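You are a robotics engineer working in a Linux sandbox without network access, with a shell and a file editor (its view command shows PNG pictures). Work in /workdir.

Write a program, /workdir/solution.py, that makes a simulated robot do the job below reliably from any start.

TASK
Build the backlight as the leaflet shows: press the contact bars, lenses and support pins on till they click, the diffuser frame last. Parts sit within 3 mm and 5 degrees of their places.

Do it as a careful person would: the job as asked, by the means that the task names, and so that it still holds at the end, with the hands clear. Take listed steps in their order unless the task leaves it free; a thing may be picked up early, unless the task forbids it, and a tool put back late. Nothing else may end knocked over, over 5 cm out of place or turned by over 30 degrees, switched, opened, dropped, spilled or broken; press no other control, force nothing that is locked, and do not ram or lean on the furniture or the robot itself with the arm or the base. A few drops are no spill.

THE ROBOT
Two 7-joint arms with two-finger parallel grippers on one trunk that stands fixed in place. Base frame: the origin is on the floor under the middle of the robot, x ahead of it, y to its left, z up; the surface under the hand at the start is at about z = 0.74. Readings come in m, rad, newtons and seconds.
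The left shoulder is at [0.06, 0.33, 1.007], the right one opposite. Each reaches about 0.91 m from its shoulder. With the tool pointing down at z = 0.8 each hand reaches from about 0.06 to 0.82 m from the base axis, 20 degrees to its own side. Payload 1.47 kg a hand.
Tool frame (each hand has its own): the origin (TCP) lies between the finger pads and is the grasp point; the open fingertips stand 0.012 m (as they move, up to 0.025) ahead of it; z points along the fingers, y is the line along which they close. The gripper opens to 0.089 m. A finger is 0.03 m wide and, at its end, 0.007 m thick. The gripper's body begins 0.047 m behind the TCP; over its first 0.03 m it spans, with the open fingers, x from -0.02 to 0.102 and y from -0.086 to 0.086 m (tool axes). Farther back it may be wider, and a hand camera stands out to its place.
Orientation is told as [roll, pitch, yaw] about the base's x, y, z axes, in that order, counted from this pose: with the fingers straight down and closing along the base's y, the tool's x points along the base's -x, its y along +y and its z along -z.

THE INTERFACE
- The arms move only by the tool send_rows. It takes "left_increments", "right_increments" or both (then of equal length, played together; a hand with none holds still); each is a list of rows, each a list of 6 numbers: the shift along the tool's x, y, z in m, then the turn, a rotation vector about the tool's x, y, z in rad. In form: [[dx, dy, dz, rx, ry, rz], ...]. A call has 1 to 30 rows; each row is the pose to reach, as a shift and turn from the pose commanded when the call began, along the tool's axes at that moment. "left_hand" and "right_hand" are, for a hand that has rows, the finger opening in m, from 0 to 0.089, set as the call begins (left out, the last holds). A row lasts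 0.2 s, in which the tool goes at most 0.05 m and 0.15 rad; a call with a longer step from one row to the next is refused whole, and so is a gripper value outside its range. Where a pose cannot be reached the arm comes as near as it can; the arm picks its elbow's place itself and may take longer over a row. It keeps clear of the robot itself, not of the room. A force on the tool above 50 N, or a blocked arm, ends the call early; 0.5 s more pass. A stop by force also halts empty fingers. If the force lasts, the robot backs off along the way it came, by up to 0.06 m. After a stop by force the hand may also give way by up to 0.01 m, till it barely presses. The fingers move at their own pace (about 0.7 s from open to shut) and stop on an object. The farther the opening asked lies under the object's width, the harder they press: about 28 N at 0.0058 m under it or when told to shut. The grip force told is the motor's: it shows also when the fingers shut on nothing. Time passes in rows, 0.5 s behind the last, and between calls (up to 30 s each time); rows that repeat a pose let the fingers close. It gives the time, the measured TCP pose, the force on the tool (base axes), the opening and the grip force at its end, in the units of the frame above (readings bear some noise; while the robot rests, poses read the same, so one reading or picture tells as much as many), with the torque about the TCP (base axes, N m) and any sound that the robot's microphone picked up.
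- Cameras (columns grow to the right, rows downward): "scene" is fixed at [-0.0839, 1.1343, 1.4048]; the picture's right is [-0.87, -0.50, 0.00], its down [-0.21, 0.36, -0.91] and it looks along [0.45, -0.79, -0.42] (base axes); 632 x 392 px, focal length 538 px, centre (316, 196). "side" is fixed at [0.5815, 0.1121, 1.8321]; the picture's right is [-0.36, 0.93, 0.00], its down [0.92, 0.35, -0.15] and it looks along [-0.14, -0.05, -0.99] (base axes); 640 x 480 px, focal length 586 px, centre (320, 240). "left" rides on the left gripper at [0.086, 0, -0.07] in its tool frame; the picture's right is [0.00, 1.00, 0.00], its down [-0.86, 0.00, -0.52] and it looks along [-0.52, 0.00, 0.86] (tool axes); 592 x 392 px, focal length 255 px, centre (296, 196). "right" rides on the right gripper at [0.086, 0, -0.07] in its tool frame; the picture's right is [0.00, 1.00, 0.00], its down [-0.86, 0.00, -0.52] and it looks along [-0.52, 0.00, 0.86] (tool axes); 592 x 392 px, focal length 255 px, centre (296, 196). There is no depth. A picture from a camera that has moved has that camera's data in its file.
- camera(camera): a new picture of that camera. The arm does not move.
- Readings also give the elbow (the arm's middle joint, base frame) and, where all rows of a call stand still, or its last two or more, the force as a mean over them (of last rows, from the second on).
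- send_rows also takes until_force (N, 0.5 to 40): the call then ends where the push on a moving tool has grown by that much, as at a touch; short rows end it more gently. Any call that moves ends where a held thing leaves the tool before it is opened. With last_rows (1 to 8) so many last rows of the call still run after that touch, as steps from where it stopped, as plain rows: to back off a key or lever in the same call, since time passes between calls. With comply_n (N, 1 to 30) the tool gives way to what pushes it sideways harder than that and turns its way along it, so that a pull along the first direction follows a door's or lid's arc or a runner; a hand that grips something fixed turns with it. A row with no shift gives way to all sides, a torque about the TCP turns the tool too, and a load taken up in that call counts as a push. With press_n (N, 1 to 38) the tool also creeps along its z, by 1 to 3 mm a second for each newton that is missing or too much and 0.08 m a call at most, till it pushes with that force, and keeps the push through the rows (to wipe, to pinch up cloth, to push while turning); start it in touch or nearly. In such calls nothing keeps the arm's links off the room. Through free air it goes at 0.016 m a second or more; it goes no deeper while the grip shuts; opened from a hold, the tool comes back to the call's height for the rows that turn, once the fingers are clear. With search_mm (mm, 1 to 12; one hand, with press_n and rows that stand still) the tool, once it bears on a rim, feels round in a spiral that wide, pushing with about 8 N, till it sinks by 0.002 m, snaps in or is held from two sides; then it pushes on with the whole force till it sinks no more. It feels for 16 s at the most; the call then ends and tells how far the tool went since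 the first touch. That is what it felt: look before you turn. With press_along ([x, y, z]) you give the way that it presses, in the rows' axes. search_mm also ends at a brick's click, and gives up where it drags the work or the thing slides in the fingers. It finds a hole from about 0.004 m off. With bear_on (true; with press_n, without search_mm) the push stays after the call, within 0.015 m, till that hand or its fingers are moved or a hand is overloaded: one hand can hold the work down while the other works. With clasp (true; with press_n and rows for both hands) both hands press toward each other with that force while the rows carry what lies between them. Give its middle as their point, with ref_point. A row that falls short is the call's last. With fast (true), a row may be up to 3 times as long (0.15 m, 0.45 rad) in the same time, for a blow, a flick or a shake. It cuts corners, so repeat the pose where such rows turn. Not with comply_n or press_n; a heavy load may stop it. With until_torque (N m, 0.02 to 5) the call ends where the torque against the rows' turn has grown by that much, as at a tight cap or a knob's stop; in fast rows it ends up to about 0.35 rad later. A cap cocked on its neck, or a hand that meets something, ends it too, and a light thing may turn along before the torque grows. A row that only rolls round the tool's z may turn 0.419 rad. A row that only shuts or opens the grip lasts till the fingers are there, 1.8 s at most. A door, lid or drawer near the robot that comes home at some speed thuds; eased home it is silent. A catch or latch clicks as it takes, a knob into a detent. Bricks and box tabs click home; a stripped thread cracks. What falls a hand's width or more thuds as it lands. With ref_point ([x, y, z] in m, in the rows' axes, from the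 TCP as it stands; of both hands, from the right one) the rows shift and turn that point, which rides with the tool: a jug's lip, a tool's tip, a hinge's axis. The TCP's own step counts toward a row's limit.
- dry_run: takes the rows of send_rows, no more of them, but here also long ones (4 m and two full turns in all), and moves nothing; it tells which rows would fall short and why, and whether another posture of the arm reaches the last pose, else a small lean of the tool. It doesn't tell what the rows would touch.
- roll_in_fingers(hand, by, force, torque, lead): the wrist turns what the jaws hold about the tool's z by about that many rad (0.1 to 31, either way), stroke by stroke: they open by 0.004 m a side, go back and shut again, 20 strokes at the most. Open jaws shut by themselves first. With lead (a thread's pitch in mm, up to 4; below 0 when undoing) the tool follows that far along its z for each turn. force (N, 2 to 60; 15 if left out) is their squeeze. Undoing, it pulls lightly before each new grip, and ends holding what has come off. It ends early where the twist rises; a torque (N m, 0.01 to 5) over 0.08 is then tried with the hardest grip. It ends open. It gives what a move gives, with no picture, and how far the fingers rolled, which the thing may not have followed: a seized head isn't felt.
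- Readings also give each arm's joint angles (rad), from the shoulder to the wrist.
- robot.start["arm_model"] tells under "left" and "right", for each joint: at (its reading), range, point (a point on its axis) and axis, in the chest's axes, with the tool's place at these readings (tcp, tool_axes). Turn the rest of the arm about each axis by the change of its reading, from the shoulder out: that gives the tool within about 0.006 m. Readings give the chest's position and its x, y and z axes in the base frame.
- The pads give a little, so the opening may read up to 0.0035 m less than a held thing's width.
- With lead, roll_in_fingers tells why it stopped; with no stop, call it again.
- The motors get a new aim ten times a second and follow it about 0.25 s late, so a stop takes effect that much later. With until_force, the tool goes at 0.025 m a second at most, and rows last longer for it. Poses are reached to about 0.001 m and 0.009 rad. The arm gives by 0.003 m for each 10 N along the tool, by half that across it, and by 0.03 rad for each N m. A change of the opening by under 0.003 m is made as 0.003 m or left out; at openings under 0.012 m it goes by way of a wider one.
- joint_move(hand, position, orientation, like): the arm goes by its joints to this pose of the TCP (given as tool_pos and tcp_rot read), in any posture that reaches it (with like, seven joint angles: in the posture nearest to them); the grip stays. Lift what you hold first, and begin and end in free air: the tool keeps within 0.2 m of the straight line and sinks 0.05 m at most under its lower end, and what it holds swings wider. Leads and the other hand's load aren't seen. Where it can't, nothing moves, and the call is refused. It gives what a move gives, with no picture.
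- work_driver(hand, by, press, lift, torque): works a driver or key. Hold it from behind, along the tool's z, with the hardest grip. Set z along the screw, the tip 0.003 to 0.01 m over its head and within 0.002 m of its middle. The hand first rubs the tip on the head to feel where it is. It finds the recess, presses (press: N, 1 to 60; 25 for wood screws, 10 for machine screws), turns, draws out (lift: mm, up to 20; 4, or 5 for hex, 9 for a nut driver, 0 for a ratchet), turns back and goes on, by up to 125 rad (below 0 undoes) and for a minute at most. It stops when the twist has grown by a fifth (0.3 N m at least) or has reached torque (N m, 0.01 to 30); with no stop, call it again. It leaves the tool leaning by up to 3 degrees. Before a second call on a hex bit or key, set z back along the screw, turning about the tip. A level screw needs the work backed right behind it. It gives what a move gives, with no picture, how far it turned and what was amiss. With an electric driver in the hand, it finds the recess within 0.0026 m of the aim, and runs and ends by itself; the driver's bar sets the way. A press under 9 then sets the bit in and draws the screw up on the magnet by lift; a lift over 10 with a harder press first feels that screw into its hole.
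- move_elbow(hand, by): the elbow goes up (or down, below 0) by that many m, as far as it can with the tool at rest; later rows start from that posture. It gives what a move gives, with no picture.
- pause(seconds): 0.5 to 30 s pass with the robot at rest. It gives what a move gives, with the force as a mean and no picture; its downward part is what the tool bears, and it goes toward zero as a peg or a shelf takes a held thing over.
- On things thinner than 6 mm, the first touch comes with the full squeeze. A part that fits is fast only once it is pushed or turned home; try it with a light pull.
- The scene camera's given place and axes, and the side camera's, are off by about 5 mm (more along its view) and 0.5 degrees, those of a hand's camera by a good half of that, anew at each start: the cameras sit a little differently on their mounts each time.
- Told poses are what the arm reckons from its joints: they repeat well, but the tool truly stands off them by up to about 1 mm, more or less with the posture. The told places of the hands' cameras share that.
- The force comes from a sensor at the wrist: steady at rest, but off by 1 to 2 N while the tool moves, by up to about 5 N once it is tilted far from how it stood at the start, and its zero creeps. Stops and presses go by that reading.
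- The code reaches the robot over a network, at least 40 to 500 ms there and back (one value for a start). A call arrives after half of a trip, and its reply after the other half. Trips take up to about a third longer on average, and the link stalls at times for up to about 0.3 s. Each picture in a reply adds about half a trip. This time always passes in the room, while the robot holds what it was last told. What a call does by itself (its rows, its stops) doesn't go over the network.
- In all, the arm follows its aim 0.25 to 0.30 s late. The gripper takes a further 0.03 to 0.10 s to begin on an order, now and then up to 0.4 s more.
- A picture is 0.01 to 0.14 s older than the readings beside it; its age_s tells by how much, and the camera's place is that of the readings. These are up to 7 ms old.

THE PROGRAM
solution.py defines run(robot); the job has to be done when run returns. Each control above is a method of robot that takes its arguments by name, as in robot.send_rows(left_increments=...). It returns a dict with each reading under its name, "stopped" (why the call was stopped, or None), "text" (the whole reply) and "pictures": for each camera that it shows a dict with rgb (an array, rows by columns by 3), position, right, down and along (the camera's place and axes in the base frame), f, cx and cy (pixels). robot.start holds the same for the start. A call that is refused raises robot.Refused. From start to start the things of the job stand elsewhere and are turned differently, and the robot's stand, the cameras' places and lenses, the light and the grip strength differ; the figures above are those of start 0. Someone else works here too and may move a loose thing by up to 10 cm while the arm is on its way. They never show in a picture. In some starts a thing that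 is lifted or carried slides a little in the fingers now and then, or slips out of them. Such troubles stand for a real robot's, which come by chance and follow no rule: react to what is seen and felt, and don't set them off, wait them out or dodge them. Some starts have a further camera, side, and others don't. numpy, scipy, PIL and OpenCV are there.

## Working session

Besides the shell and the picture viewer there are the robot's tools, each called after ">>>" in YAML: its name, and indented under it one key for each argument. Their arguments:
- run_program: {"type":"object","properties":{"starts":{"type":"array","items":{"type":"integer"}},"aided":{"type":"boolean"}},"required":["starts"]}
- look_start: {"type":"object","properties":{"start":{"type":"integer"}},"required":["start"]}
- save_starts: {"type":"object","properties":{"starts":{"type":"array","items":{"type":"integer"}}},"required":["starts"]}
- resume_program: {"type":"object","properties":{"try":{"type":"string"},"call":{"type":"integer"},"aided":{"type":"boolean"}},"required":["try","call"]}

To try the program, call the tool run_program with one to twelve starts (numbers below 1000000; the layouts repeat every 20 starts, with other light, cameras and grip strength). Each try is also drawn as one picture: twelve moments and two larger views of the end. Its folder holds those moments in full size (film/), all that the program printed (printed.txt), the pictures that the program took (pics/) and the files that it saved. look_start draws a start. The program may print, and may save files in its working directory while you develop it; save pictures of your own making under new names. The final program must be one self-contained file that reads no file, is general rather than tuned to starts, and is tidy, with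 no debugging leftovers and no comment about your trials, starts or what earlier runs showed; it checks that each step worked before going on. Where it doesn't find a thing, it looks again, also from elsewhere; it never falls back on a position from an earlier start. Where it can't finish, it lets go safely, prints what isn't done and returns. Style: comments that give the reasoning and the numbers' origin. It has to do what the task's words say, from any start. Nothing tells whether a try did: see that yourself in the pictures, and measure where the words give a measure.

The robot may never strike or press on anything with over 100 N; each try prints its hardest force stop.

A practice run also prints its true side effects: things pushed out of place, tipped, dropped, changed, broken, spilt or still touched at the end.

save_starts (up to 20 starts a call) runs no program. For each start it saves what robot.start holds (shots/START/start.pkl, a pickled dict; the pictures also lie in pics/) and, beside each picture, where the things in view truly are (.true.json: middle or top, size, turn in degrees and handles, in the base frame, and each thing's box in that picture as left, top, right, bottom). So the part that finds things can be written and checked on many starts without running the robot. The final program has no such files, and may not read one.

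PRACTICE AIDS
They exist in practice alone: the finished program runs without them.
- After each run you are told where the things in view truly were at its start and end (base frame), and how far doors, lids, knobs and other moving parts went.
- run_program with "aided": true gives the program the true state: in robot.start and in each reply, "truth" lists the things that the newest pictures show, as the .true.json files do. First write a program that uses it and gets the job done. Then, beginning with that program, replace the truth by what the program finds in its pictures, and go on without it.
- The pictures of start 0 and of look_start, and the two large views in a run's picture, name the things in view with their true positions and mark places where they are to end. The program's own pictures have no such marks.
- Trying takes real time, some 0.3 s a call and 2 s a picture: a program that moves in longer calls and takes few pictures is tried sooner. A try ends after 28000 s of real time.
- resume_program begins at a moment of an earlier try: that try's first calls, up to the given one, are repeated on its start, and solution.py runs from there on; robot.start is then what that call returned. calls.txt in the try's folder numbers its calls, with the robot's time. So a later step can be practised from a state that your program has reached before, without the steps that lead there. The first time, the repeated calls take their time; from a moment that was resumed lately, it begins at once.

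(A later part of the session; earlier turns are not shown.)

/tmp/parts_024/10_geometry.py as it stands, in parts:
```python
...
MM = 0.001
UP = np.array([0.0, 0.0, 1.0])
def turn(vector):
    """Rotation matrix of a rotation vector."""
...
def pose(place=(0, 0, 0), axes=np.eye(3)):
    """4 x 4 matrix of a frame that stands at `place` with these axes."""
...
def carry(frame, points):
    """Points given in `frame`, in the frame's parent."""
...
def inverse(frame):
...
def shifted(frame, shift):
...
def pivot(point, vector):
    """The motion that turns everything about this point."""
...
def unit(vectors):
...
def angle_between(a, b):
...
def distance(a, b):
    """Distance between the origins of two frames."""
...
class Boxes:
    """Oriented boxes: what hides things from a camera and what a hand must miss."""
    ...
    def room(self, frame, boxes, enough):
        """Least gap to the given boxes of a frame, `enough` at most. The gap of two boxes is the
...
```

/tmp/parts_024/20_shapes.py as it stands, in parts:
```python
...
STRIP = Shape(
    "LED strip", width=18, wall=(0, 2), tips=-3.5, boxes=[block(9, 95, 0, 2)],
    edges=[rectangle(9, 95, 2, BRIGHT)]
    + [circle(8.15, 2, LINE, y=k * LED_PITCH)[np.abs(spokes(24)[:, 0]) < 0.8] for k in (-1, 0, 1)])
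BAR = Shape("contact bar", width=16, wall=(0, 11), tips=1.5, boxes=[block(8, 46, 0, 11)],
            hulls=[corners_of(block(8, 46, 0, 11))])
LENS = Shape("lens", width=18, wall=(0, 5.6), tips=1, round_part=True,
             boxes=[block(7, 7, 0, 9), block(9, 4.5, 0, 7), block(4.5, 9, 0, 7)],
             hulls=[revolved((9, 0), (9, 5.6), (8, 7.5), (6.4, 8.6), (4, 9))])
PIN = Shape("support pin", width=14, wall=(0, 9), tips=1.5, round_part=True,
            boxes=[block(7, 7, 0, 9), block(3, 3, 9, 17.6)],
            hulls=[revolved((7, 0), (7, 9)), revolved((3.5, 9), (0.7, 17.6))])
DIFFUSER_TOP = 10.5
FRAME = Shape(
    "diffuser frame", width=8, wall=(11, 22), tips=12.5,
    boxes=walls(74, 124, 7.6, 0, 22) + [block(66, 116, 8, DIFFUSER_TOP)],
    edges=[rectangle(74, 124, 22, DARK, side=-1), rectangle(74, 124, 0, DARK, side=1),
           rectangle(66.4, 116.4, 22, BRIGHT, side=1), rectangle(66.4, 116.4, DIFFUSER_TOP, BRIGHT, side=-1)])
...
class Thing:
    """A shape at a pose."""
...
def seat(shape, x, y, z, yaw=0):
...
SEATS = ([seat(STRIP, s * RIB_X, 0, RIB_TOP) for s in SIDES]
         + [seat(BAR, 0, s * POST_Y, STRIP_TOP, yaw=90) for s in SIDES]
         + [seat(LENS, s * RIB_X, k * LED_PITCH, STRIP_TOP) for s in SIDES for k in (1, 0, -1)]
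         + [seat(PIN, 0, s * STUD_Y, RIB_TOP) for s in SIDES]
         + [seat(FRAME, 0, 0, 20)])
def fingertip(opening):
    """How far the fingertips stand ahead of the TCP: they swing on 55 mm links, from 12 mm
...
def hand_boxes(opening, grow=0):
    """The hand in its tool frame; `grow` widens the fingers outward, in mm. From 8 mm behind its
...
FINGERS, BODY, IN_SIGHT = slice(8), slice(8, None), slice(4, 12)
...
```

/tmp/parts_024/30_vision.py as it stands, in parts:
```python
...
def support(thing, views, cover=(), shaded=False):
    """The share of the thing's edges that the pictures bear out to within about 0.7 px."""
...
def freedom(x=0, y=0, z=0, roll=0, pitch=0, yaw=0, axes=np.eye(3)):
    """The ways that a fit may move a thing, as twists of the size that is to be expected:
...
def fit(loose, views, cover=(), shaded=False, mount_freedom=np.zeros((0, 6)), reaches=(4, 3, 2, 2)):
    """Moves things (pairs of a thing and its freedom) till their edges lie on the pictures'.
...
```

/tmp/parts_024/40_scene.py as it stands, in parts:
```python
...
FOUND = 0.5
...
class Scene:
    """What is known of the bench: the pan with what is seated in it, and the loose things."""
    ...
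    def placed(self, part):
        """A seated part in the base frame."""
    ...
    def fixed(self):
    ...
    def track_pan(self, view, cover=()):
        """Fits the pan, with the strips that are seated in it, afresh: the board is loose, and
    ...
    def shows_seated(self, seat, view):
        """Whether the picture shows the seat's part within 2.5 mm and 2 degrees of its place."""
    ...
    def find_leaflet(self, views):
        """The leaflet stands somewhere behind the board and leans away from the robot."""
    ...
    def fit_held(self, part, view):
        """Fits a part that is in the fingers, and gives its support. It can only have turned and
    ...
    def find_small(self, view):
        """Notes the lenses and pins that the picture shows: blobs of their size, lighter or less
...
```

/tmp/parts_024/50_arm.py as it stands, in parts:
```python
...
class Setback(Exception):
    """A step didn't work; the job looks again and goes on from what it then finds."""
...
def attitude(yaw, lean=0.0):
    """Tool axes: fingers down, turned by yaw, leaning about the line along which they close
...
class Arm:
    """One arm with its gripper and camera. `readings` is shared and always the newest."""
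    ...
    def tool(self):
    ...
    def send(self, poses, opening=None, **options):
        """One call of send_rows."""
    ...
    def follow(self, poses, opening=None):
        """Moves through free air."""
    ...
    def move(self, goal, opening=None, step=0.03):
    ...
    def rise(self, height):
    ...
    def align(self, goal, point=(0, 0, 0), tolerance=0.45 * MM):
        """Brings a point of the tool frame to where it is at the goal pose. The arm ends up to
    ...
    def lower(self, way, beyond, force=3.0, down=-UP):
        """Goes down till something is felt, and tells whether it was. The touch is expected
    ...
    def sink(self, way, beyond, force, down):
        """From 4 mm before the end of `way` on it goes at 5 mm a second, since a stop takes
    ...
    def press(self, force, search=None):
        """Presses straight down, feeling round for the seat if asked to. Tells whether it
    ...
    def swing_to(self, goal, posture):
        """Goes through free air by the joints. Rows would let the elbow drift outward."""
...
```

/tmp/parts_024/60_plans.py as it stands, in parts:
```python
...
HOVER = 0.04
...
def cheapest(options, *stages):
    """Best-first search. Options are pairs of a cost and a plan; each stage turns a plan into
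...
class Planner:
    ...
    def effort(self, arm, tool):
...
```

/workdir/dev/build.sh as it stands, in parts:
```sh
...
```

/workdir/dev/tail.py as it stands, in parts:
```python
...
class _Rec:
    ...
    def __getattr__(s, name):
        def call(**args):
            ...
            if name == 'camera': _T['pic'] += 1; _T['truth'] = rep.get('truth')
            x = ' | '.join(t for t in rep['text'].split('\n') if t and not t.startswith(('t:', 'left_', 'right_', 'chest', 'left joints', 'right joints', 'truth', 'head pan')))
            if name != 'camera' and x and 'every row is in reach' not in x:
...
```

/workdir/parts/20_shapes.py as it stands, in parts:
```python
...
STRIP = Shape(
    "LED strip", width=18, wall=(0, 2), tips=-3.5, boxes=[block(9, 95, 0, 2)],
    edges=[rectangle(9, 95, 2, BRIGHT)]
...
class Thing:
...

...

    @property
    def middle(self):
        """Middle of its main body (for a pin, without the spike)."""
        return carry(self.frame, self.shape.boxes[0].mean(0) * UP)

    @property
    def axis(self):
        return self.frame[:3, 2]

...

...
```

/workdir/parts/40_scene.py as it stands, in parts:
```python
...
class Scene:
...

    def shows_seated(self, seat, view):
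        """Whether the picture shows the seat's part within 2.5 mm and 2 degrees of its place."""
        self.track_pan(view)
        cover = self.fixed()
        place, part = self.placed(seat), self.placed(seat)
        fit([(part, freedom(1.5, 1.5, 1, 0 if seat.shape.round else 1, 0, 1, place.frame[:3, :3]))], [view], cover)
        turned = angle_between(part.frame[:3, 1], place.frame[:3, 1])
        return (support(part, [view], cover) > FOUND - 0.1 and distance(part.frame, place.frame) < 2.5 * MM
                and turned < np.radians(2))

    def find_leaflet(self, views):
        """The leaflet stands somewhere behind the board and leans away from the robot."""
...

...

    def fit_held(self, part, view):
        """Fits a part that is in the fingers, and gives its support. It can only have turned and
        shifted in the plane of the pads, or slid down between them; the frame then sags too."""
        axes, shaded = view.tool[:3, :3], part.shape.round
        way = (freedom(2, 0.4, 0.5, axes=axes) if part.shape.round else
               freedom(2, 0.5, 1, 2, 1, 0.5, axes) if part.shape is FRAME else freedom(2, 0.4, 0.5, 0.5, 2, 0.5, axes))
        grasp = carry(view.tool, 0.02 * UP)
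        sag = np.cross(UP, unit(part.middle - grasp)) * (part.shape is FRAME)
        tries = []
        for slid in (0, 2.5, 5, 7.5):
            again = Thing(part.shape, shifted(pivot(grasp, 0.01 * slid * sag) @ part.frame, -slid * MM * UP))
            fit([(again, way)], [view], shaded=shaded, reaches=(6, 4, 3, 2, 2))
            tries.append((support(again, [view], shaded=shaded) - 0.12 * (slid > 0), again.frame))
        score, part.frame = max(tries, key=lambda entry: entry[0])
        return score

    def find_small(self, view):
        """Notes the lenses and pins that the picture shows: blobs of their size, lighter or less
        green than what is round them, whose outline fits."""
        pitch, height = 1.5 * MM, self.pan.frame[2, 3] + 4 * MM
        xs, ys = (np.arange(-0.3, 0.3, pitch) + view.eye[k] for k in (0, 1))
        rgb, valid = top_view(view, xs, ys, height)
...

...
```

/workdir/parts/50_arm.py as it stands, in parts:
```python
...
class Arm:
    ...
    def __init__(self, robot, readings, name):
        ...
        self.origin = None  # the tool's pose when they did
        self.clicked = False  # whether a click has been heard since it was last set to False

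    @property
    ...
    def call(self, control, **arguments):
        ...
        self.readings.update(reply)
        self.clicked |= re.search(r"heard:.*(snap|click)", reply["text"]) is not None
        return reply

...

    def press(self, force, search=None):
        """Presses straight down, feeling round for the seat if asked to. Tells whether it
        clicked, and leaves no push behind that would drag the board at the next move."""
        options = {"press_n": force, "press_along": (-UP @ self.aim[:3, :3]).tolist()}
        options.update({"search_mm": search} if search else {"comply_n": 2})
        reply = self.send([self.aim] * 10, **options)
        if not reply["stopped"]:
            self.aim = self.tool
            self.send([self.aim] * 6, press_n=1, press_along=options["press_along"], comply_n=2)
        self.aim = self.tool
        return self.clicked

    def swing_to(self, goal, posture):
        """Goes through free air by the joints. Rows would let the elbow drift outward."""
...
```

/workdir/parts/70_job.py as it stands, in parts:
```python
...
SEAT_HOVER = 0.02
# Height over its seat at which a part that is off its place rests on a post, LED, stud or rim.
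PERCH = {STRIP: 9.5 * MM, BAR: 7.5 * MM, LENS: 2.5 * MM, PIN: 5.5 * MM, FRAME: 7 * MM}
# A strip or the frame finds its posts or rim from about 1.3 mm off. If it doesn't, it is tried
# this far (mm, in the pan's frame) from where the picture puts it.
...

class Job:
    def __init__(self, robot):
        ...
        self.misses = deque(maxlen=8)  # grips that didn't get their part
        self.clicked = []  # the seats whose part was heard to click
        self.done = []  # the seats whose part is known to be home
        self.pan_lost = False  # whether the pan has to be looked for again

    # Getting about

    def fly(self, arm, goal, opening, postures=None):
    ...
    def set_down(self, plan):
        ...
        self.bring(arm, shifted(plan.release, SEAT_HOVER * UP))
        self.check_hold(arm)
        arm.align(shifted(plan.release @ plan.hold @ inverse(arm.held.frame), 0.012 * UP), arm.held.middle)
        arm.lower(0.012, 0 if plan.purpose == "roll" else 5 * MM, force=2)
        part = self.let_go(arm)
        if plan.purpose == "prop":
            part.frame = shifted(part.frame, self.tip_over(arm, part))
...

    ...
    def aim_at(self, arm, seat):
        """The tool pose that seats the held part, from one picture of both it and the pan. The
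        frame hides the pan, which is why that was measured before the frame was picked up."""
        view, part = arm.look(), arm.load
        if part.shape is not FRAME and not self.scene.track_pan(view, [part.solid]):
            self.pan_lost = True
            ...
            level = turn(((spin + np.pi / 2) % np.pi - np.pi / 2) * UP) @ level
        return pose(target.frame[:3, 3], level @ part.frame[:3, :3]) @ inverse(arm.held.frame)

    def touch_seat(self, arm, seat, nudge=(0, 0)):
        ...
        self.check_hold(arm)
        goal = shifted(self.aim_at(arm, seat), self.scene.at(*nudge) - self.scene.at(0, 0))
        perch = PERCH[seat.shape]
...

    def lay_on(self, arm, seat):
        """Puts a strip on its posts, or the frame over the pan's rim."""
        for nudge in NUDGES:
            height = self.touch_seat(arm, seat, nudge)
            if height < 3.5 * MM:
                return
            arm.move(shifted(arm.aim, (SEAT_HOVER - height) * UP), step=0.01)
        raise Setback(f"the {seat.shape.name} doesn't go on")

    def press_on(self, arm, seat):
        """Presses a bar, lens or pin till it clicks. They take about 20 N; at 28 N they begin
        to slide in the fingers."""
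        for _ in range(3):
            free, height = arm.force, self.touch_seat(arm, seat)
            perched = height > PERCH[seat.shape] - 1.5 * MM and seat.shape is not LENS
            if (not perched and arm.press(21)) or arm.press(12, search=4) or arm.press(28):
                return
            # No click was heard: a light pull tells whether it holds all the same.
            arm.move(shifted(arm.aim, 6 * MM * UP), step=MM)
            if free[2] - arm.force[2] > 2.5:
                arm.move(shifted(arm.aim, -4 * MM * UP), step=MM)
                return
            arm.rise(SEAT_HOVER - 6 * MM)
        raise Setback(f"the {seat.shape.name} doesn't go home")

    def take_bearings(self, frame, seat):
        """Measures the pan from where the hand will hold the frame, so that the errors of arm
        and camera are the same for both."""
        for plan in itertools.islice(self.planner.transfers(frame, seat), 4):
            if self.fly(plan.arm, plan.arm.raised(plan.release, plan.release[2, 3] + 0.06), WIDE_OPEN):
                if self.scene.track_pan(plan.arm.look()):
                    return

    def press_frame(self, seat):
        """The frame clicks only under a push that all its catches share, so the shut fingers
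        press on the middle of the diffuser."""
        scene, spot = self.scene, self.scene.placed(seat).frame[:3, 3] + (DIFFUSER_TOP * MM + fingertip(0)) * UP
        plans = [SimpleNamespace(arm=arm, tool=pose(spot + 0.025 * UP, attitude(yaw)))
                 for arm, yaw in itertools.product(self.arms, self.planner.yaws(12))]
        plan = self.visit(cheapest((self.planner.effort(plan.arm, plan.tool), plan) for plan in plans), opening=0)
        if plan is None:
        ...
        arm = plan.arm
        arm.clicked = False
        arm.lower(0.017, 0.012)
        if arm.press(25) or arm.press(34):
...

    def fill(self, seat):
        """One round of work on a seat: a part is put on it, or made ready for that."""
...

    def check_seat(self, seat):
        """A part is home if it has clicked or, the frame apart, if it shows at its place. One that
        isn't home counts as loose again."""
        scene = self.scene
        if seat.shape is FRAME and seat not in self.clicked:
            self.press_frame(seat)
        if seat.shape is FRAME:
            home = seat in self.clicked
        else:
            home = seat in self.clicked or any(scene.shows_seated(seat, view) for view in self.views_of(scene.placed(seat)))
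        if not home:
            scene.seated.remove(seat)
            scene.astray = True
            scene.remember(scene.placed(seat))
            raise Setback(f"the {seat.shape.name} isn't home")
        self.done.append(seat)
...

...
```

```bash
cd /workdir; cat dev/show.py | head -12; cat dev/t31.py; python - <<'E'
exec(open('/workdir/dev/lab.py').read())
V=recviews('024_start126',mounts_of('/workdir/runs/024_start126'))
for k in (16,17,22,23):
    print(k,[ (t['centre'],t['tilt'],t['yaw']) for t in V.items[k][3].get('truth',[]) if 'strip' in t['name']])
E
grep -c . runs/024_start126/log.txt; awk -F'[][ ]' '$2>=100' runs/024_start126/log.txt | grep "confirm\|SEATED" | cut -c1-150 | head -8; python dev/show.py 2 1 024_start126:17 024_start126:18 024_start126:22 024_start126:24
```

```text
exec(open('/workdir/dev/lab.py').read())
# show.py cols scale run:pic ...
ims=[]; C={}
for a in sys.argv[3:]:
    r,k=a.split(':')
    if r not in C: C[r]=recviews(r,mounts_of(r))
    v=C[r][int(k)-1]; ims.append(overlay(v,[],sc=float(sys.argv[2])))
save(ims,int(sys.argv[1]))
exec(open('/workdir/dev/lab.py').read())
def desc(T): return f"{T.shape.name.split()[-1]} {(T.middle*1000).round(1)} tilt{np.degrees(T.tilt):.0f} up{np.degrees(angle_between(T.upper,UP)):.1f} s{T.score:.2f} ax{T.axis.round(1)}"
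def scene_of(r,n):
    M=mounts_of(r); S=Scene(); S.pan=Thing(PAN,M['pan']); S.seated=SEATS[:n]; S.begin_search()
    m=re.search(r'leaflet (\[.*?\])',open(rundir(r)+'/log.txt').read()); t=np.array(eval(m[1])); S.leaflet=Thing(LEAFLET,S.pan.frame@pose(t[:3]*MM,turn(np.radians(t[3:]))))
    return S,recviews(r,M)
if __name__=='__main__':
  for r,n,ks,sh in (('020_start115',3,(25,26,34,36,40,47),BAR),('020_start119',12,(78,79,80),FRAME)):
    for k in ks:
        S,V=scene_of(r,n); S.astray=True; t0=time.time(); v=V[k-1]; S.find_long(v,FRAME); sh is BAR and S.find_long(v,BAR)
        print(r,k,f'{time.time()-t0:.1f}s','LOOSE',[desc(t) for t in S.loose if t.shape is sh],'HUNCH',[desc(t) for t in S.leads(sh)[:2]])
    t=(S.candidates(sh) or S.leads(sh))[0]; t0=time.time(); p=S.confirm(t,[V[ks[-2]-1],V[ks[-1]-1]]); print(time.time()-t0); print('confirm',p and desc(p))
  S,V=scene_of('020_start112',12)
  for k in (105,109):
    v=V[k-1]; P=Thing(FRAME,v.tool@pose(np.array([-.3,-70.2,37.2])*MM,turn(np.radians([127.3,-127.3,0])))); s=S.fit_held(P,v); print(k,s,desc(P),[t for t in v.truth if 'frame' in t['name']][0]['centre'])
16 [([0.456, -0.145, 0.761], 0, -90.0), ([0.636, -0.145, 0.757], 158, -90.0)]
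17 [([0.456, -0.145, 0.761], 0, -90.0), ([0.636, -0.145, 0.757], 158, -90.0)]
22 [([0.656, -0.144, 0.762], 0, -90.0), ([0.634, -0.145, 0.758], 153, -90.0)]
23 [([0.656, -0.144, 0.762], 0, -90.0), ([0.634, -0.145, 0.758], 153, -90.0)]
77
[109 p23 236s] SEATED strip [656.1, -144.3, 761.3] t0 h-0.0  TRUE strip err[0.1, -0.3, 0.3] t0 y-90.0
[197 p46 490s] confirm strip [743.9, 141.3, 751.0] t0 h0.0 -> None  TRUE strip err[87.9, 285.3, -10.0] t0 y-90.0
[250 p60 658s] confirm strip [699.0, 109.3, 793.3] t0 h0.1 -> None  TRUE strip err[43.0, 253.3, 32.3] t0 y-90.0
[257 p62 679s] confirm strip [464.2, 110.7, 751.2] t0 h-90.1 -> None  TRUE strip err[-169.8, 255.7, -5.8] t153 y-90.0
[260 p62 695s] cpu {'t': 695, 'calibrate': 8, 'take_in': 240, 'get_ready': 30, 'confirm': 2, 'choose': 0, 'refit': 0, 'lower': 0, 'pick': 0, 'fit_held
```

View /workdir/pics/m.png

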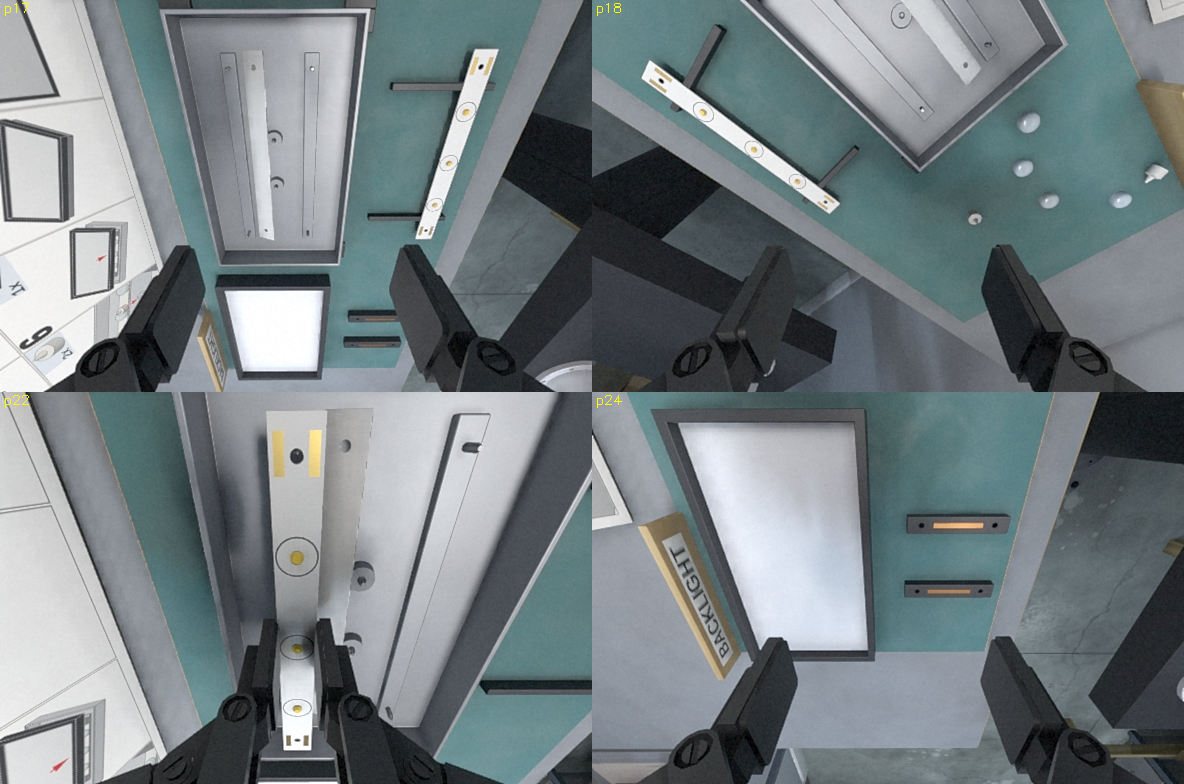

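```bash
cd /workdir; cat > dev/t42.py <<'E'
import re,glob,collections,numpy as np
P=collections.Counter(); S=collections.defaultdict(list)
for f in sorted(glob.glob('/workdir/runs/0[12]*/log.txt')):
    n=f.split('/')[-2]
    if n<'015' or n[:3] in('021','022','023'): continue
    kind=None; out=[]; k=0
    for l in open(f):
        m=re.search(r'refit True (\w+)',l)
        if m: kind=m[1]
        m=re.search(r' (\d+)s\]   picked',l)
        if m: P[kind]+=1; t0=int(m[1]); k+=1
        m=re.search(r' (\d+)s\] Setback.*(left the tool|slipped out)',l)
        if m: S[kind].append(int(m[1])-t0); out.append(f'{kind}#{k}+{int(m[1])-t0}s')
    print(n[:3],n[9:],k,*out,end=' | ')
print(); print(P,dict(S))
E
python dev/t42.py
```

```text
015 41 0 | 015 45 0 | 015 46 0 | 015 49 0 | 015 52 0 | 015 55 0 | 015 57 0 | 015 59 0 | 016 41 14 | 016 43 8 | 016 50 3 | 017 61 2 | 017 66 1 | 018 61 0 | 019 60 15 | 019 62 14 | 019 64 15 | 019 69 16 | 019 72 13 lens#10+1s | 019 86 14 | 020 103 14 pin#12+3s | 020 105 11 | 020 109 16 lens#9+2s | 020 112 18 lens#10+48s lens#11+2s | 020 114 13 | 020 115 13 bar#4+3s | 020 117 9 | 020 119 15 frame#15+2s | 024 105 18 lens#4+52s pin#12+6s pin#16+3s | 024 115 17 lens#8+2s | 024 117 18 lens#6+2s | 024 119 15 | 024 124 15 | 024 126 2 strip#1+38s | 024 128 15 bar#4+4s | 024 138 16 bar#4+2s | 
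Counter({'lens': 144, 'pin': 64, 'bar': 58, 'strip': 50, 'frame': 24}) {'lens': [1, 2, 48, 2, 52, 2, 2], 'pin': [3, 6, 3], 'bar': [3, 4, 2], 'frame': [2], 'strip': [38]}
```

```bash
cd /workdir; cat > dev/t43.py <<'E'
exec(open('/workdir/dev/lab.py').read())
D=[d for d in pickle.load(open('/tmp/held.pkl','rb')) if d['first'] and d['tilt']<20]
SH=dict(lens=LENS,pin=PIN,bar=BAR,strip=STRIP,frame=FRAME); C={}
for d in D:
    r=d['run']
    if r not in C: C[r]=recviews(r,mounts_of(r))
    v=C[r][d['k']]; sh=SH[d['kind']]; hold=pose(d['pk'][:3]*MM,turn(np.radians(d['pk'][3:])))
    part=Thing(sh,v.tool@hold); axes,shaded=v.tool[:3,:3],sh.round
    way=(freedom(2,0.4,0.5,axes=axes) if sh.round else freedom(2,0.5,1,2,1,0.5,axes) if sh is FRAME else freedom(2,0.4,0.5,0.5,2,0.5,axes))
    grasp=carry(v.tool,.02*UP); sag=np.cross(UP,unit(part.middle-grasp))*(sh is FRAME)
    d['tries']={}
    for slid in (0,3,6,9,-3,-6):
        a=Thing(sh,shifted(pivot(grasp,.01*max(slid,0)*sag)@part.frame,-slid*MM*UP)); fit([(a,way)],[v],shaded=shaded,reaches=(6,4,3,2,2))
        d['tries'][slid]=(support(a,[v],shaded=shaded),(inverse(v.tool)@a.frame)[:3,3]*1000)
pickle.dump(D,open('/tmp/held2.pkl','wb'))
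E
python dev/t43.py; cat > dev/t44.py <<'E'
import pickle,numpy as np
np.set_printoptions(precision=2,suppress=True)
D=pickle.load(open('/tmp/held2.pkl','rb'))
for kind in ('lens','pin','bar','strip','frame'):
    A=[d for d in D if d['kind']==kind]
    X=np.array([d['tries'][0][1]-d['pk'][:3] for d in A]); print(kind,'unslid shift x pct',np.percentile(X[:,0],[1,5,50,95,99]),'support',np.percentile([d['tries'][0][0] for d in A],[1,5,50]))
    for d in A:
        k=.01 if kind=='frame' else .03
        sc={s:v[0]-.1*(s!=0)-k*(v[1][0]-d['pk'][0])**2 for s,v in d['tries'].items()}; b=max(sc,key=sc.get); e=d['tries'][b][1]-d['true']; t=d['true']-d['pk'][:3]
        if b or abs(t).max()>2 or abs(e).max()>2: print('  ',d['run'],d['k'],'true',t.round(1),'pick',b,'err',e.round(1),' '.join(f"{s}:{v[0]:.2f}/{v[1][0]-d['pk'][0]:.1f}" for s,v in d['tries'].items()))
E
python dev/t44.py
```

```text
lens unslid shift x pct [-1.21 -0.9  -0.18  0.48  0.59] support [0.4  0.44 0.69]
   016_start43 32 true [-2.2  0.4  0.9] pick 0 err [ 1.6 -0.4 -1. ] 0:0.69/-0.6 3:0.61/-2.7 6:0.25/1.1 9:0.25/1.3 -3:0.72/1.7 -6:0.30/1.2
   020_start117 35 true [ 1.1 -0.2 -0.3] pick 0 err [-2.3  0.2  0.1] 0:0.69/-1.2 3:0.56/-3.3 6:0.22/-1.3 9:0.31/3.9 -3:0.66/1.2 -6:0.47/3.6
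pin unslid shift x pct [-1.03 -0.72 -0.19  0.61  1.5 ] support [0.46 0.51 0.66]
   024_start105 66 true [-0.   0.4 -6.1] pick -6 err [-0.3 -0.4  0.1] 0:0.45/2.0 3:0.42/-0.4 6:0.44/-2.7 9:0.38/1.7 -3:0.64/-2.7 -6:0.74/-0.3
bar unslid shift x pct [-1.35 -1.18 -0.58 -0.02  0.73] support [0.63 0.64 0.72]
   016_start41 38 true [ 0.6  0.4 -2.7] pick 0 err [-1.3 -0.4  2.8] 0:0.65/-0.7 3:0.56/1.1 6:0.44/1.0 9:0.37/-0.8 -3:0.55/1.3 -6:0.35/-2.4
   024_start119 26 true [0.4 0.6 3. ] pick 3 err [-1.1 -0.6  0.4] 0:0.67/0.9 3:0.78/-0.7 6:0.63/-0.4 9:0.45/1.5 -3:0.39/0.6 -6:0.26/-1.6
strip unslid shift x pct [-0.45 -0.29 -0.03  0.48  0.56] support [0.73 0.75 0.83]
   024_start126 12 true [-1.   0.6  2.9] pick 0 err [ 1.5 -0.6 -1.9] 0:0.79/0.5 3:0.85/-0.4 6:0.54/-2.5 9:0.33/-1.5 -3:0.45/0.5 -6:0.32/1.4
   024_start138 17 true [-0.6 -0.5  2.6] pick 0 err [ 0.7  0.5 -1.7] 0:0.75/0.1 3:0.78/-0.7 6:0.36/-1.0 9:0.30/0.0 -3:0.47/-0.0 -6:0.33/1.5
frame unslid shift x pct [-0.67 -0.56 -0.15  0.68  0.91] support [0.34 0.56 0.96]
   020_start112 104 true [-2.   0.7  8.5] pick 6 err [0.4 0.4 0.1] 0:0.28/-0.0 3:0.48/1.6 6:0.85/-1.6 9:0.35/-0.2 -3:0.11/0.0 -6:0.22/0.1
   024_start117 111 true [-1.4 -0.1  0.4] pick 0 err [2.4 0.1 0.4] 0:0.90/1.0 3:0.47/-0.6 6:0.46/-0.9 9:0.33/0.2 -3:0.89/0.7 -6:0.10/0.5
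   024_start138 72 true [-1.7  0.7  1.7] pick 0 err [ 2.3 -0.8 -0.9] 0:0.96/0.6 3:0.45/-1.1 6:0.35/-0.7 9:0.31/0.1 -3:0.14/0.7 -6:0.08/0.0
```

```bash
cd /workdir; grep -h "pop" runs/*/log.txt | cut -c1-160; grep -B2 -A2 -h pop runs/019_start60/log.txt | cut -c1-140; grep -h "heard" runs/*/log.txt | sed 's/.*heard: \([a-z ,;]*\).*/\1/' | sort | uniq -c; grep -h "since the first touch" runs/02[04]*/log.txt | sed 's/.*touch: //' | cut -c1-28 | tr '\n' ' '; cat dev/ed.py
```

```text
[122 p24 202s]     send_rows {'press_n': 1} heard: pop [570.9, -26.5, 787.6] [2.4, -2.3, 1.1]
[221 p49 448s]     send_rows  heard: pop [416.5, 39.9, 803.4] [0.2, 0.2, 0.0]
[521 p76 929s]     send_rows {'press_n': 1} heard: pop [466.8, -87.9, 784.9] [2.9, -0.1, 1.5]
[120 p24 198s]     send_rows  touch [572.5, -27.1, 793.6] [0.1, -0.1, -0.3]
[121 p24 200s]     send_rows {'press_n': 20} heard: snap [573.3, -27.6, 787.8] [-3.4, 1.8, 20.3]
[122 p24 202s]     send_rows {'press_n': 1} heard: pop [570.9, -26.5, 787.6] [2.4, -2.3, 1.1]
[123 p24 204s]     send_rows  heard: snap [568.9, -25.2, 785.6] [0.1, -0.3, -0.1]
[126 p25 206s] shows True
      3 pop 
    237 snap 
      1 thud 
[-0.0016, -0.0011, -0.0013]  [-0.0025, 0.0008, -0.0062] | [-0.0037, -0.0004, -0.0061]  [0.001, -0.0007, -0.0001] [4 [0.0006, 0.0023, 0.0001] [47 [0.0061, -0.002, -0.0002] [4 [-0.0012, 0.0028, -0.0004] | [-0.0023, 0.0005, -0.006] |  [0.0037, -0.0009, 0.0001] [4 [-0.0082, -0.0052, -0.0014]  [-0.0006, -0.0068, -0.003] [ [0.0003, 0.0019, -0.0004] [4 [-0.0002, 0.001, 0.0] | stop [-0.0028, 0.0006, 0.0002] |  def sub(f, a, b, n=1):
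    f = path(f); s = open(f).read(); assert s.count(a) == n, (f, a, s.count(a)); open(f, 'w').write(s.replace(a, b))
def cut(f, a, b, new):
    f = path(f); s = open(f).read(); i = s.index(a); j = s.index(b, i) if b else len(s); open(f, 'w').write(s[:i] + new + s[j:])
def path(f):
    import glob
    return glob.glob(f'/workdir/parts/*{f}.py')[0] if '/' not in f else f
```

```bash
cd /workdir; cat > dev/t45.py <<'E'
exec(open('/workdir/dev/lab.py').read())
A=[];B=[]
for r in sorted(glob.glob('/workdir/runs/02[04]*')):
    L=[x for x in loadrec(r) if not isinstance(x[2],str) and 'left_tool_pos' in x[2]]
    for p,a,b in zip(L,L[1:],L[2:]):
        if b[1].get('press_n')==1:
            h='left' if 'left_increments' in b[1] else 'right'; P=lambda x:np.array(x[2][h+'_tool_pos'])*1000; R=lambda x:np.degrees(x[2][h+'_tcp_rot'])
            A.append([np.linalg.norm((P(b)-P(a))[:2]),np.linalg.norm((P(a)-P(p))[:2]),np.linalg.norm(a[2][h+'_force'][:2]),np.linalg.norm(b[2][h+'_force'][:2]),b[2][h+'_force'][2],np.abs((R(b)-R(a)+180)%360-180).max(),np.abs((R(p)-R(a)+180)%360-180).max()])
print('relief wander, press wander, lateral F after press, after relief, Fz, turn relief, turn press'); print(np.percentile(A,[10,50,90,97,100],axis=0))
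E
python dev/t45.py
```

```text
relief wander, press wander, lateral F after press, after relief, Fz, turn relief, turn press
[[ 0.32  0.2   0.81  0.6   1.02  0.11  0.23]
 [ 1.43  0.5   1.88  1.89  2.6   0.29  0.57]
 [ 4.34  1.39  3.15  3.29  3.6   0.85  1.08]
 [ 4.79  2.    4.09  4.26  3.99  1.09  1.37]
 [ 6.72  6.68 12.15  5.19  5.4   1.32  1.49]]
```

```bash
cd /workdir; cat > /tmp/e.py <<'E'
exec(open('/workdir/dev/ed.py').read())
sub('shapes','width=18, wall=(0, 2), tips=-3.5,','width=18, wall=(0, 2), tips=-5,')
cut('scene','    def fit_held(self','    def find_small(','''    def fit_held(self, part, view):
        """Fits a part that is in the fingers, and gives its support. It can only have turned and
        shifted in the plane of the pads, or slid along the fingers; the frame then sags too. A slide
        with a shift toward the camera looks much like none at all, so both count against a fit."""
        axes, shaded = view.tool[:3, :3], part.shape.round
        way = (freedom(2, 0.4, 0.5, axes=axes) if part.shape.round else
               freedom(2, 0.5, 1, 2, 1, 0.5, axes) if part.shape is FRAME else freedom(2, 0.4, 0.5, 0.5, 2, 0.5, axes))
        grasp = carry(view.tool, 0.02 * UP)
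        sag = np.cross(UP, unit(part.middle - grasp)) * (part.shape is FRAME)
        tries = []
        for slid in (0, 3, 6, -3, -6):
            again = Thing(part.shape, shifted(pivot(grasp, 0.01 * max(slid, 0) * sag) @ part.frame, -slid * MM * UP))
            fit([(again, way)], [view], shaded=shaded, reaches=(6, 4, 3, 2, 2))
            shift = (again.middle - part.middle) @ axes[:, 0] / MM
            # A strip's LEDs give its scale, and with that its distance.
            doubt = 0.03 * shift ** 2 + (slid != 0) * (0.01 if part.shape is STRIP else 0.1)
            tries.append((support(again, [view], shaded=shaded) - doubt, again.frame))
        score, part.frame = max(tries, key=lambda entry: entry[0])
        return score

''')
cut('scene','    def shows_seated(','    def find_leaflet(','''    def shows_seated(self, seat, view):
        """Whether the picture shows a strip within 2.5 mm and 2 degrees of its seat."""
        self.track_pan(view)
        cover = self.fixed()
        place, part = self.placed(seat), self.placed(seat)
        fit([(part, freedom(1.5, 1.5, 1, 1, 0, 1, place.frame[:3, :3]))], [view], cover)
        turned = angle_between(part.frame[:3, 1], place.frame[:3, 1])
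        return (support(part, [view], cover) > FOUND - 0.1 and distance(part.frame, place.frame) < 2.5 * MM
                and turned < np.radians(2))

''')
sub('arm','''        self.clicked = False  # whether a click has been heard since it was last set to False
''','''        self.clicks = 0  # catches heard to take during its calls, less those that popped out again
''')
sub('arm','''        self.clicked |= re.search(r"heard:.*(snap|click)", reply["text"]) is not None
''','''        heard = " ".join(re.findall(r"heard:.*", reply["text"]))
        self.clicks += heard.count("snap") + heard.count("click") - heard.count("pop")
''')
cut('arm','    def press(self','    def swing_to(','''    def press(self, force, search=None):
        """Presses straight down, feeling round for the seat if asked to, and leaves no push behind
        that would drag the board at the next move. The force reading is off by up to 4 N, so
        the hand would wander if it gave way to less than that while it lets up."""
        along = (-UP @ self.aim[:3, :3]).tolist()
        options = {"search_mm": search} if search else {"comply_n": 2}
        if not self.send([self.aim] * 10, press_n=force, press_along=along, **options)["stopped"]:
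            self.aim = self.tool
            self.send([self.aim] * 6, press_n=1, press_along=along, comply_n=6)
        self.aim = self.tool

''')
cut('job','# A strip or the frame finds','class Job','''# A strip finds its posts from about 1.3 mm off. If it doesn't, it is tried this far (mm, in the
# pan's frame) from where the picture puts it.
NUDGES = [(0, 0), (0, 0)] + [(step * x, step * y) for step in (1.6, 3.2) for x, y in
                             ((0, 1), (0, -1), (1, 0), (-1, 0), (1, 1), (-1, -1), (1, -1), (-1, 1))][:12]


''')
sub('job','''        self.clicked = []  # the seats whose part was heard to click
''','')
sub('job','''    # Getting about
''','''    @property
    def owing(self):
        """How many of the seated parts have yet to click. Only a strip lies on loosely."""
        return sum(seat.shape is not STRIP for seat in self.scene.seated) - sum(arm.clicks for arm in self.arms)

    # Getting about
''')
sub('job','''        return pose(target.frame[:3, 3], level @ part.frame[:3, :3]) @ inverse(arm.held.frame)
''','''        goal = pose(target.frame[:3, 3], level @ part.frame[:3, :3]) @ inverse(arm.held.frame)
        if Boxes(self.scene.fixed()).room(shifted(goal, MM * UP), hand_boxes(arm.width)[FINGERS], 0) < 0:
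            raise Setback(f"the {part.shape.name} has slid too far up between the fingers")
        return goal
''')
sub('job','''        frame hides the pan, which is why that was measured before the frame was picked up."""
''','''        frame hides the pan, which is why that was measured before the frame was picked up."""
        self.check_hold(arm)
''')
sub('job','''        self.check_hold(arm)
        goal = shifted(self.aim_at(''','''        goal = shifted(self.aim_at(''')
cut('job','    def lay_on(','    def take_bearings(','''    def lay_on(self, arm, seat):
        """Puts a strip on its posts. Once it is over their tips, it drops the rest of the way."""
        for nudge in NUDGES:
            height = self.touch_seat(arm, seat, nudge)
            if height < PERCH[STRIP] - 4 * MM:
                return
            arm.move(shifted(arm.aim, (SEAT_HOVER - height) * UP), step=0.01)
        raise Setback("the strip doesn't go on")

    def press_on(self, arm, seat):
        """Presses a bar, lens or pin till it clicks. They take about 20 N; at 28 N they begin
        to slide in the fingers."""
        clicks = arm.clicks
        for _ in range(3):
            perched = self.touch_seat(arm, seat) > PERCH[seat.shape] - 1.5 * MM and seat.shape is not LENS
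            start = arm.tool
            for force, search in [(21, None), (12, 3), (28, None)][int(perched):]:
                # A search that ends far off has found the seat's edge, where a push would pry.
                if arm.clicks <= clicks and np.linalg.norm((arm.tool - start)[:2, 3]) < 4.2 * MM:
                    arm.press(force, search)
            if arm.clicks > clicks:
                return
            arm.rise(SEAT_HOVER)
        raise Setback(f"the {seat.shape.name} doesn't go home")

    def hook_on(self, arm, seat):
        """The frame clears the pan's rim by 1 mm, less than a picture can tell from here. So it is
        tilted till one corner alone dips 4 mm under the rim, 5 mm out from the pan's corner. It
        is felt in against both walls, and then laid level."""
        goal, place = self.aim_at(arm, seat), self.scene.placed(seat).frame
        held_side = np.sign(carry(inverse(place), goal[:3, 3])[0])
        inward = np.array([-place[:3, 1], -held_side * place[:3, 0]])
        corner = carry(inverse(goal), place[:3, 3] - np.array([121, 71]) * MM @ inward)
        # These slopes keep the neighbouring corners 3 mm over the rim.
        tilt = np.cross([0.03, 0.055] @ inward, UP)
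        start = shifted(pivot(carry(goal, corner), tilt) @ goal, 4 * MM * UP - 5 * MM * inward.sum(0))
        arm.align(shifted(start, 0.01 * UP), corner)
        if arm.lower(0.01, 0):
            raise Setback("something is in the frame's way")
        for way in inward:
            if not arm.sink(0, 0.013, 3, way):
                raise Setback("the frame doesn't meet the pan's wall")
            arm.send([shifted(arm.aim, -0.5 * MM * way)] * 2)
        arm.follow([pivot(carry(arm.aim, corner), -share * tilt) @ arm.aim for share in np.linspace(0.2, 1, 5)])
        arm.lower(4 * MM, 4 * MM)
        self.check_hold(arm)

''')
cut('job','    def press_frame(','    def fill(','''    def press_home(self, seat):
        """Presses on the middle of a seated part with the shut fingers. The frame clicks only under
        such a push, which all its catches share."""
        top = DIFFUSER_TOP * MM if seat.shape is FRAME else seat.shape.corners[:, 2].max()
        spot = self.scene.placed(seat).frame[:3, 3] + (top + fingertip(0)) * UP
        plans = [SimpleNamespace(arm=arm, tool=pose(spot + 0.025 * UP, attitude(yaw)))
                 for arm, yaw in itertools.product(self.arms, self.planner.yaws(12))]
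        plan = self.visit(cheapest((self.planner.effort(plan.arm, plan.tool), plan) for plan in plans), opening=0)
        if plan is None:
            raise Setback(f"no hand reaches the {seat.shape.name}'s middle")
        plan.arm.lower(0.017, 0.012)
        for force in (25, 34):
            if self.owing > 0:
                plan.arm.press(force)
        plan.arm.rise(HOVER)

''')
cut('job','        arm.clicked = False\n        if seat.shape in','        self.let_go(arm)\n        arm.rise(0.03)','''        {STRIP: self.lay_on, FRAME: self.hook_on}.get(seat.shape, self.press_on)(arm, seat)
        scene.seated.append(seat)
''')
cut('job','    def check_seat(','        if not home:','''    def check_seat(self, seat):
        """A strip is home if it shows at its place, any other part if it has clicked. If one has
        popped out again, they are all pressed anew, the latest first. A strip or frame that isn't
        home counts as loose again."""
        scene = self.scene
        for other in [seat] if seat.shape is FRAME else scene.seated[::-1]:
            if self.owing > 0 and other.shape is not STRIP:
                self.press_home(other)
        if seat.shape is STRIP:
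            home = any(scene.shows_seated(seat, view) for view in self.views_of(scene.placed(seat)))
        elif self.owing > 0 and seat.shape is not FRAME:
            raise GiveUp("a part has popped out and doesn't go home again")
        else:
            home = self.owing <= 0
''')
sub('job','''PERCH = {STRIP: 9.5 * MM, BAR: 7.5 * MM, LENS: 2.5 * MM, PIN: 5.5 * MM, FRAME: 7 * MM}''','''PERCH = {STRIP: 9.5 * MM, BAR: 7.5 * MM, LENS: 2.5 * MM, PIN: 5.5 * MM}''')
sub('job','rests on a post, LED, stud or rim.','rests on a post, LED or stud.')
sub('/workdir/dev/tail.py',"if t and not t.startswith(('t:', ","if t and not t.startswith(('t:', 'stops so far', ")
E
python /tmp/e.py; grep -n "clicked" parts/* dev/tail.py dev/drop.py dev/d2.py; python - <<'E'
exec(open('/workdir/dev/lab.py').read())
D=[d for d in pickle.load(open('/tmp/held.pkl','rb')) if d['first'] and d['tilt']<20 and d['kind'] in('strip','frame')]
SH=dict(strip=STRIP,frame=FRAME); C={}; S=Scene(); Z=[]
for d in D:
    r=d['run']
    if r not in C: C[r]=recviews(r,mounts_of(r))
    v=C[r][d['k']]; part=Thing(SH[d['kind']],v.tool@pose(d['pk'][:3]*MM,turn(np.radians(d['pk'][3:])))); s=S.fit_held(part,v)
    e=(inverse(v.tool)@part.frame)[:3,3]*1000-d['true']; t=d['true']-d['pk'][:3]
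    if abs(e).max()>1.5 or abs(t).max()>2: print(r,d['k'],d['kind'],t.round(1),e.round(1),round(s,2))
E
cat dev/drop.py dev/d2.py
```

```text
parts/70_job.py:418:        """A strip is home if it shows at its place, any other part if it has clicked. If one has
020_start112 104 frame [-2.   0.7  8.5] [0.4 0.4 0.1] 0.68
024_start117 93 frame [0.3 0.2 1.1] [-1.  -0.3 -1.8] 0.88
024_start117 111 frame [-1.4 -0.1  0.4] [2.4 0.1 0.4] 0.87
024_start126 12 strip [-1.   0.6  2.9] [ 0.6 -0.6 -0.8] 0.83
024_start128 80 frame [ 1.9 -0.  -0. ] [-1.6  0.1 -0.3] 0.99
024_start138 17 strip [-0.6 -0.5  2.6] [-0.1  0.5 -0.6] 0.75
024_start138 72 frame [-1.7  0.7  1.7] [ 2.3 -0.8 -0.9] 0.95

# dev: fault injection. The fingers are opened on a carry, so that recovery can be practised.
# _DROPS[shape]: list of entries, each None (random place in the last 0.2 m of the way) or (x, y) in the pan's frame
_DROPS = {}
_rng = np.random.default_rng(int(_time.time() * 1000) % 100000)
_bring = Job.bring
def _drop_bring(job, arm, goal, places=()):
    key = arm.held.shape
    if _DROPS.get(key) and job.scene.in_pan(carry(goal, arm.held.middle)):
        where = _DROPS[key].pop(0)
        if where is None:
            rows = [arm.aim] + arm.route(arm.aim, goal, job.planner.obstacles(), arm.width, arm.held, places)
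            run = np.r_[0, np.cumsum([np.linalg.norm((a - b)[:2, 3]) for a, b in zip(rows, rows[1:])])]
            want = run[-1] - _rng.uniform(0, min(run[-1], 0.3))
            k = int(np.searchsorted(run, want))
            at = pose(rows[k][:3, 3] + (rows[k - 1] - rows[k])[:3, 3] * (run[k] - want) / (run[k] - run[k - 1]), rows[k][:3, :3])
            arm.follow(rows[1:k] + [at])
        else:
            at = shifted(goal, job.scene.at(*where, 42) - carry(goal, arm.held.frame[:3, 3]))
            _bring(job, arm, arm.pulled_in(at, 0.64))
        _log('DROP', _desc(arm.load), 'rel', _r(carry(inverse(job.scene.pan.frame), arm.load.middle), 0))
        arm.send([arm.aim] * 4, arm.width + 0.012); arm.send([arm.aim] * 4, 0)
        raise Setback('dropped on purpose')
    return _bring(job, arm, goal, places)
Job.bring = _drop_bring
_wrap(Job, 'drag', lambda r, j, p: _log('  dragged to', _desc(p)), lambda j, p: _log('  drag', _desc(p), 'rel', _r(carry(inverse(j.scene.pan.frame), p.middle), 0)))
def _practise(robot, todo):
    """todo: pairs of a seat and its drops"""
    job = Job(robot); job.get_ready(); fails = 0
    for seat, drops in todo:
        _DROPS[seat.shape] = list(drops)
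        try:
            for _ in range(7 + 3 * len(drops)):
                try: job.work_on(seat)
                except Setback as s: _log('Setback', s)
                if seat in job.done: break
            else: raise GiveUp('rounds')
        except GiveUp as s:
            print('GiveUp', s); fails += 1
            if not seat.shape.round or fails > 1: break
    job.finish()
def _run(robot):
    L = [(-57, 48), (57, 0), (14, -62), (-57, -62), (5, -105), (-14, 5)]
    P = [(-58, 24), (57, -48), (12, -60)]
    L = [L[k] for k in _rng.permutation(6)]; P = [P[k] for k in _rng.permutation(3)]
    _practise(robot, [(s, []) for s in SEATS[:4]] + [(s, [w]) for s, w in zip(SEATS[4:12], L + P)])
```

```bash
cd /workdir; cat > dev/d4.py <<'E'
_sink = Arm.sink
def _sink2(arm, way, beyond, force, down):
    a = arm.tool; r = _sink(arm, way, beyond, force, down)
    if arm.held and arm.held.shape is FRAME: _log('  sink', np.round(down, 0), r, _r((arm.tool - a)[:3, 3]))
    return r
Arm.sink = _sink2
def _run(robot):
    _practise(robot, [(SEATS[-1], [])])
E
dev/build.sh dev "dev/drop.py dev/d4.py"
```

```text
2565 solution.py
```

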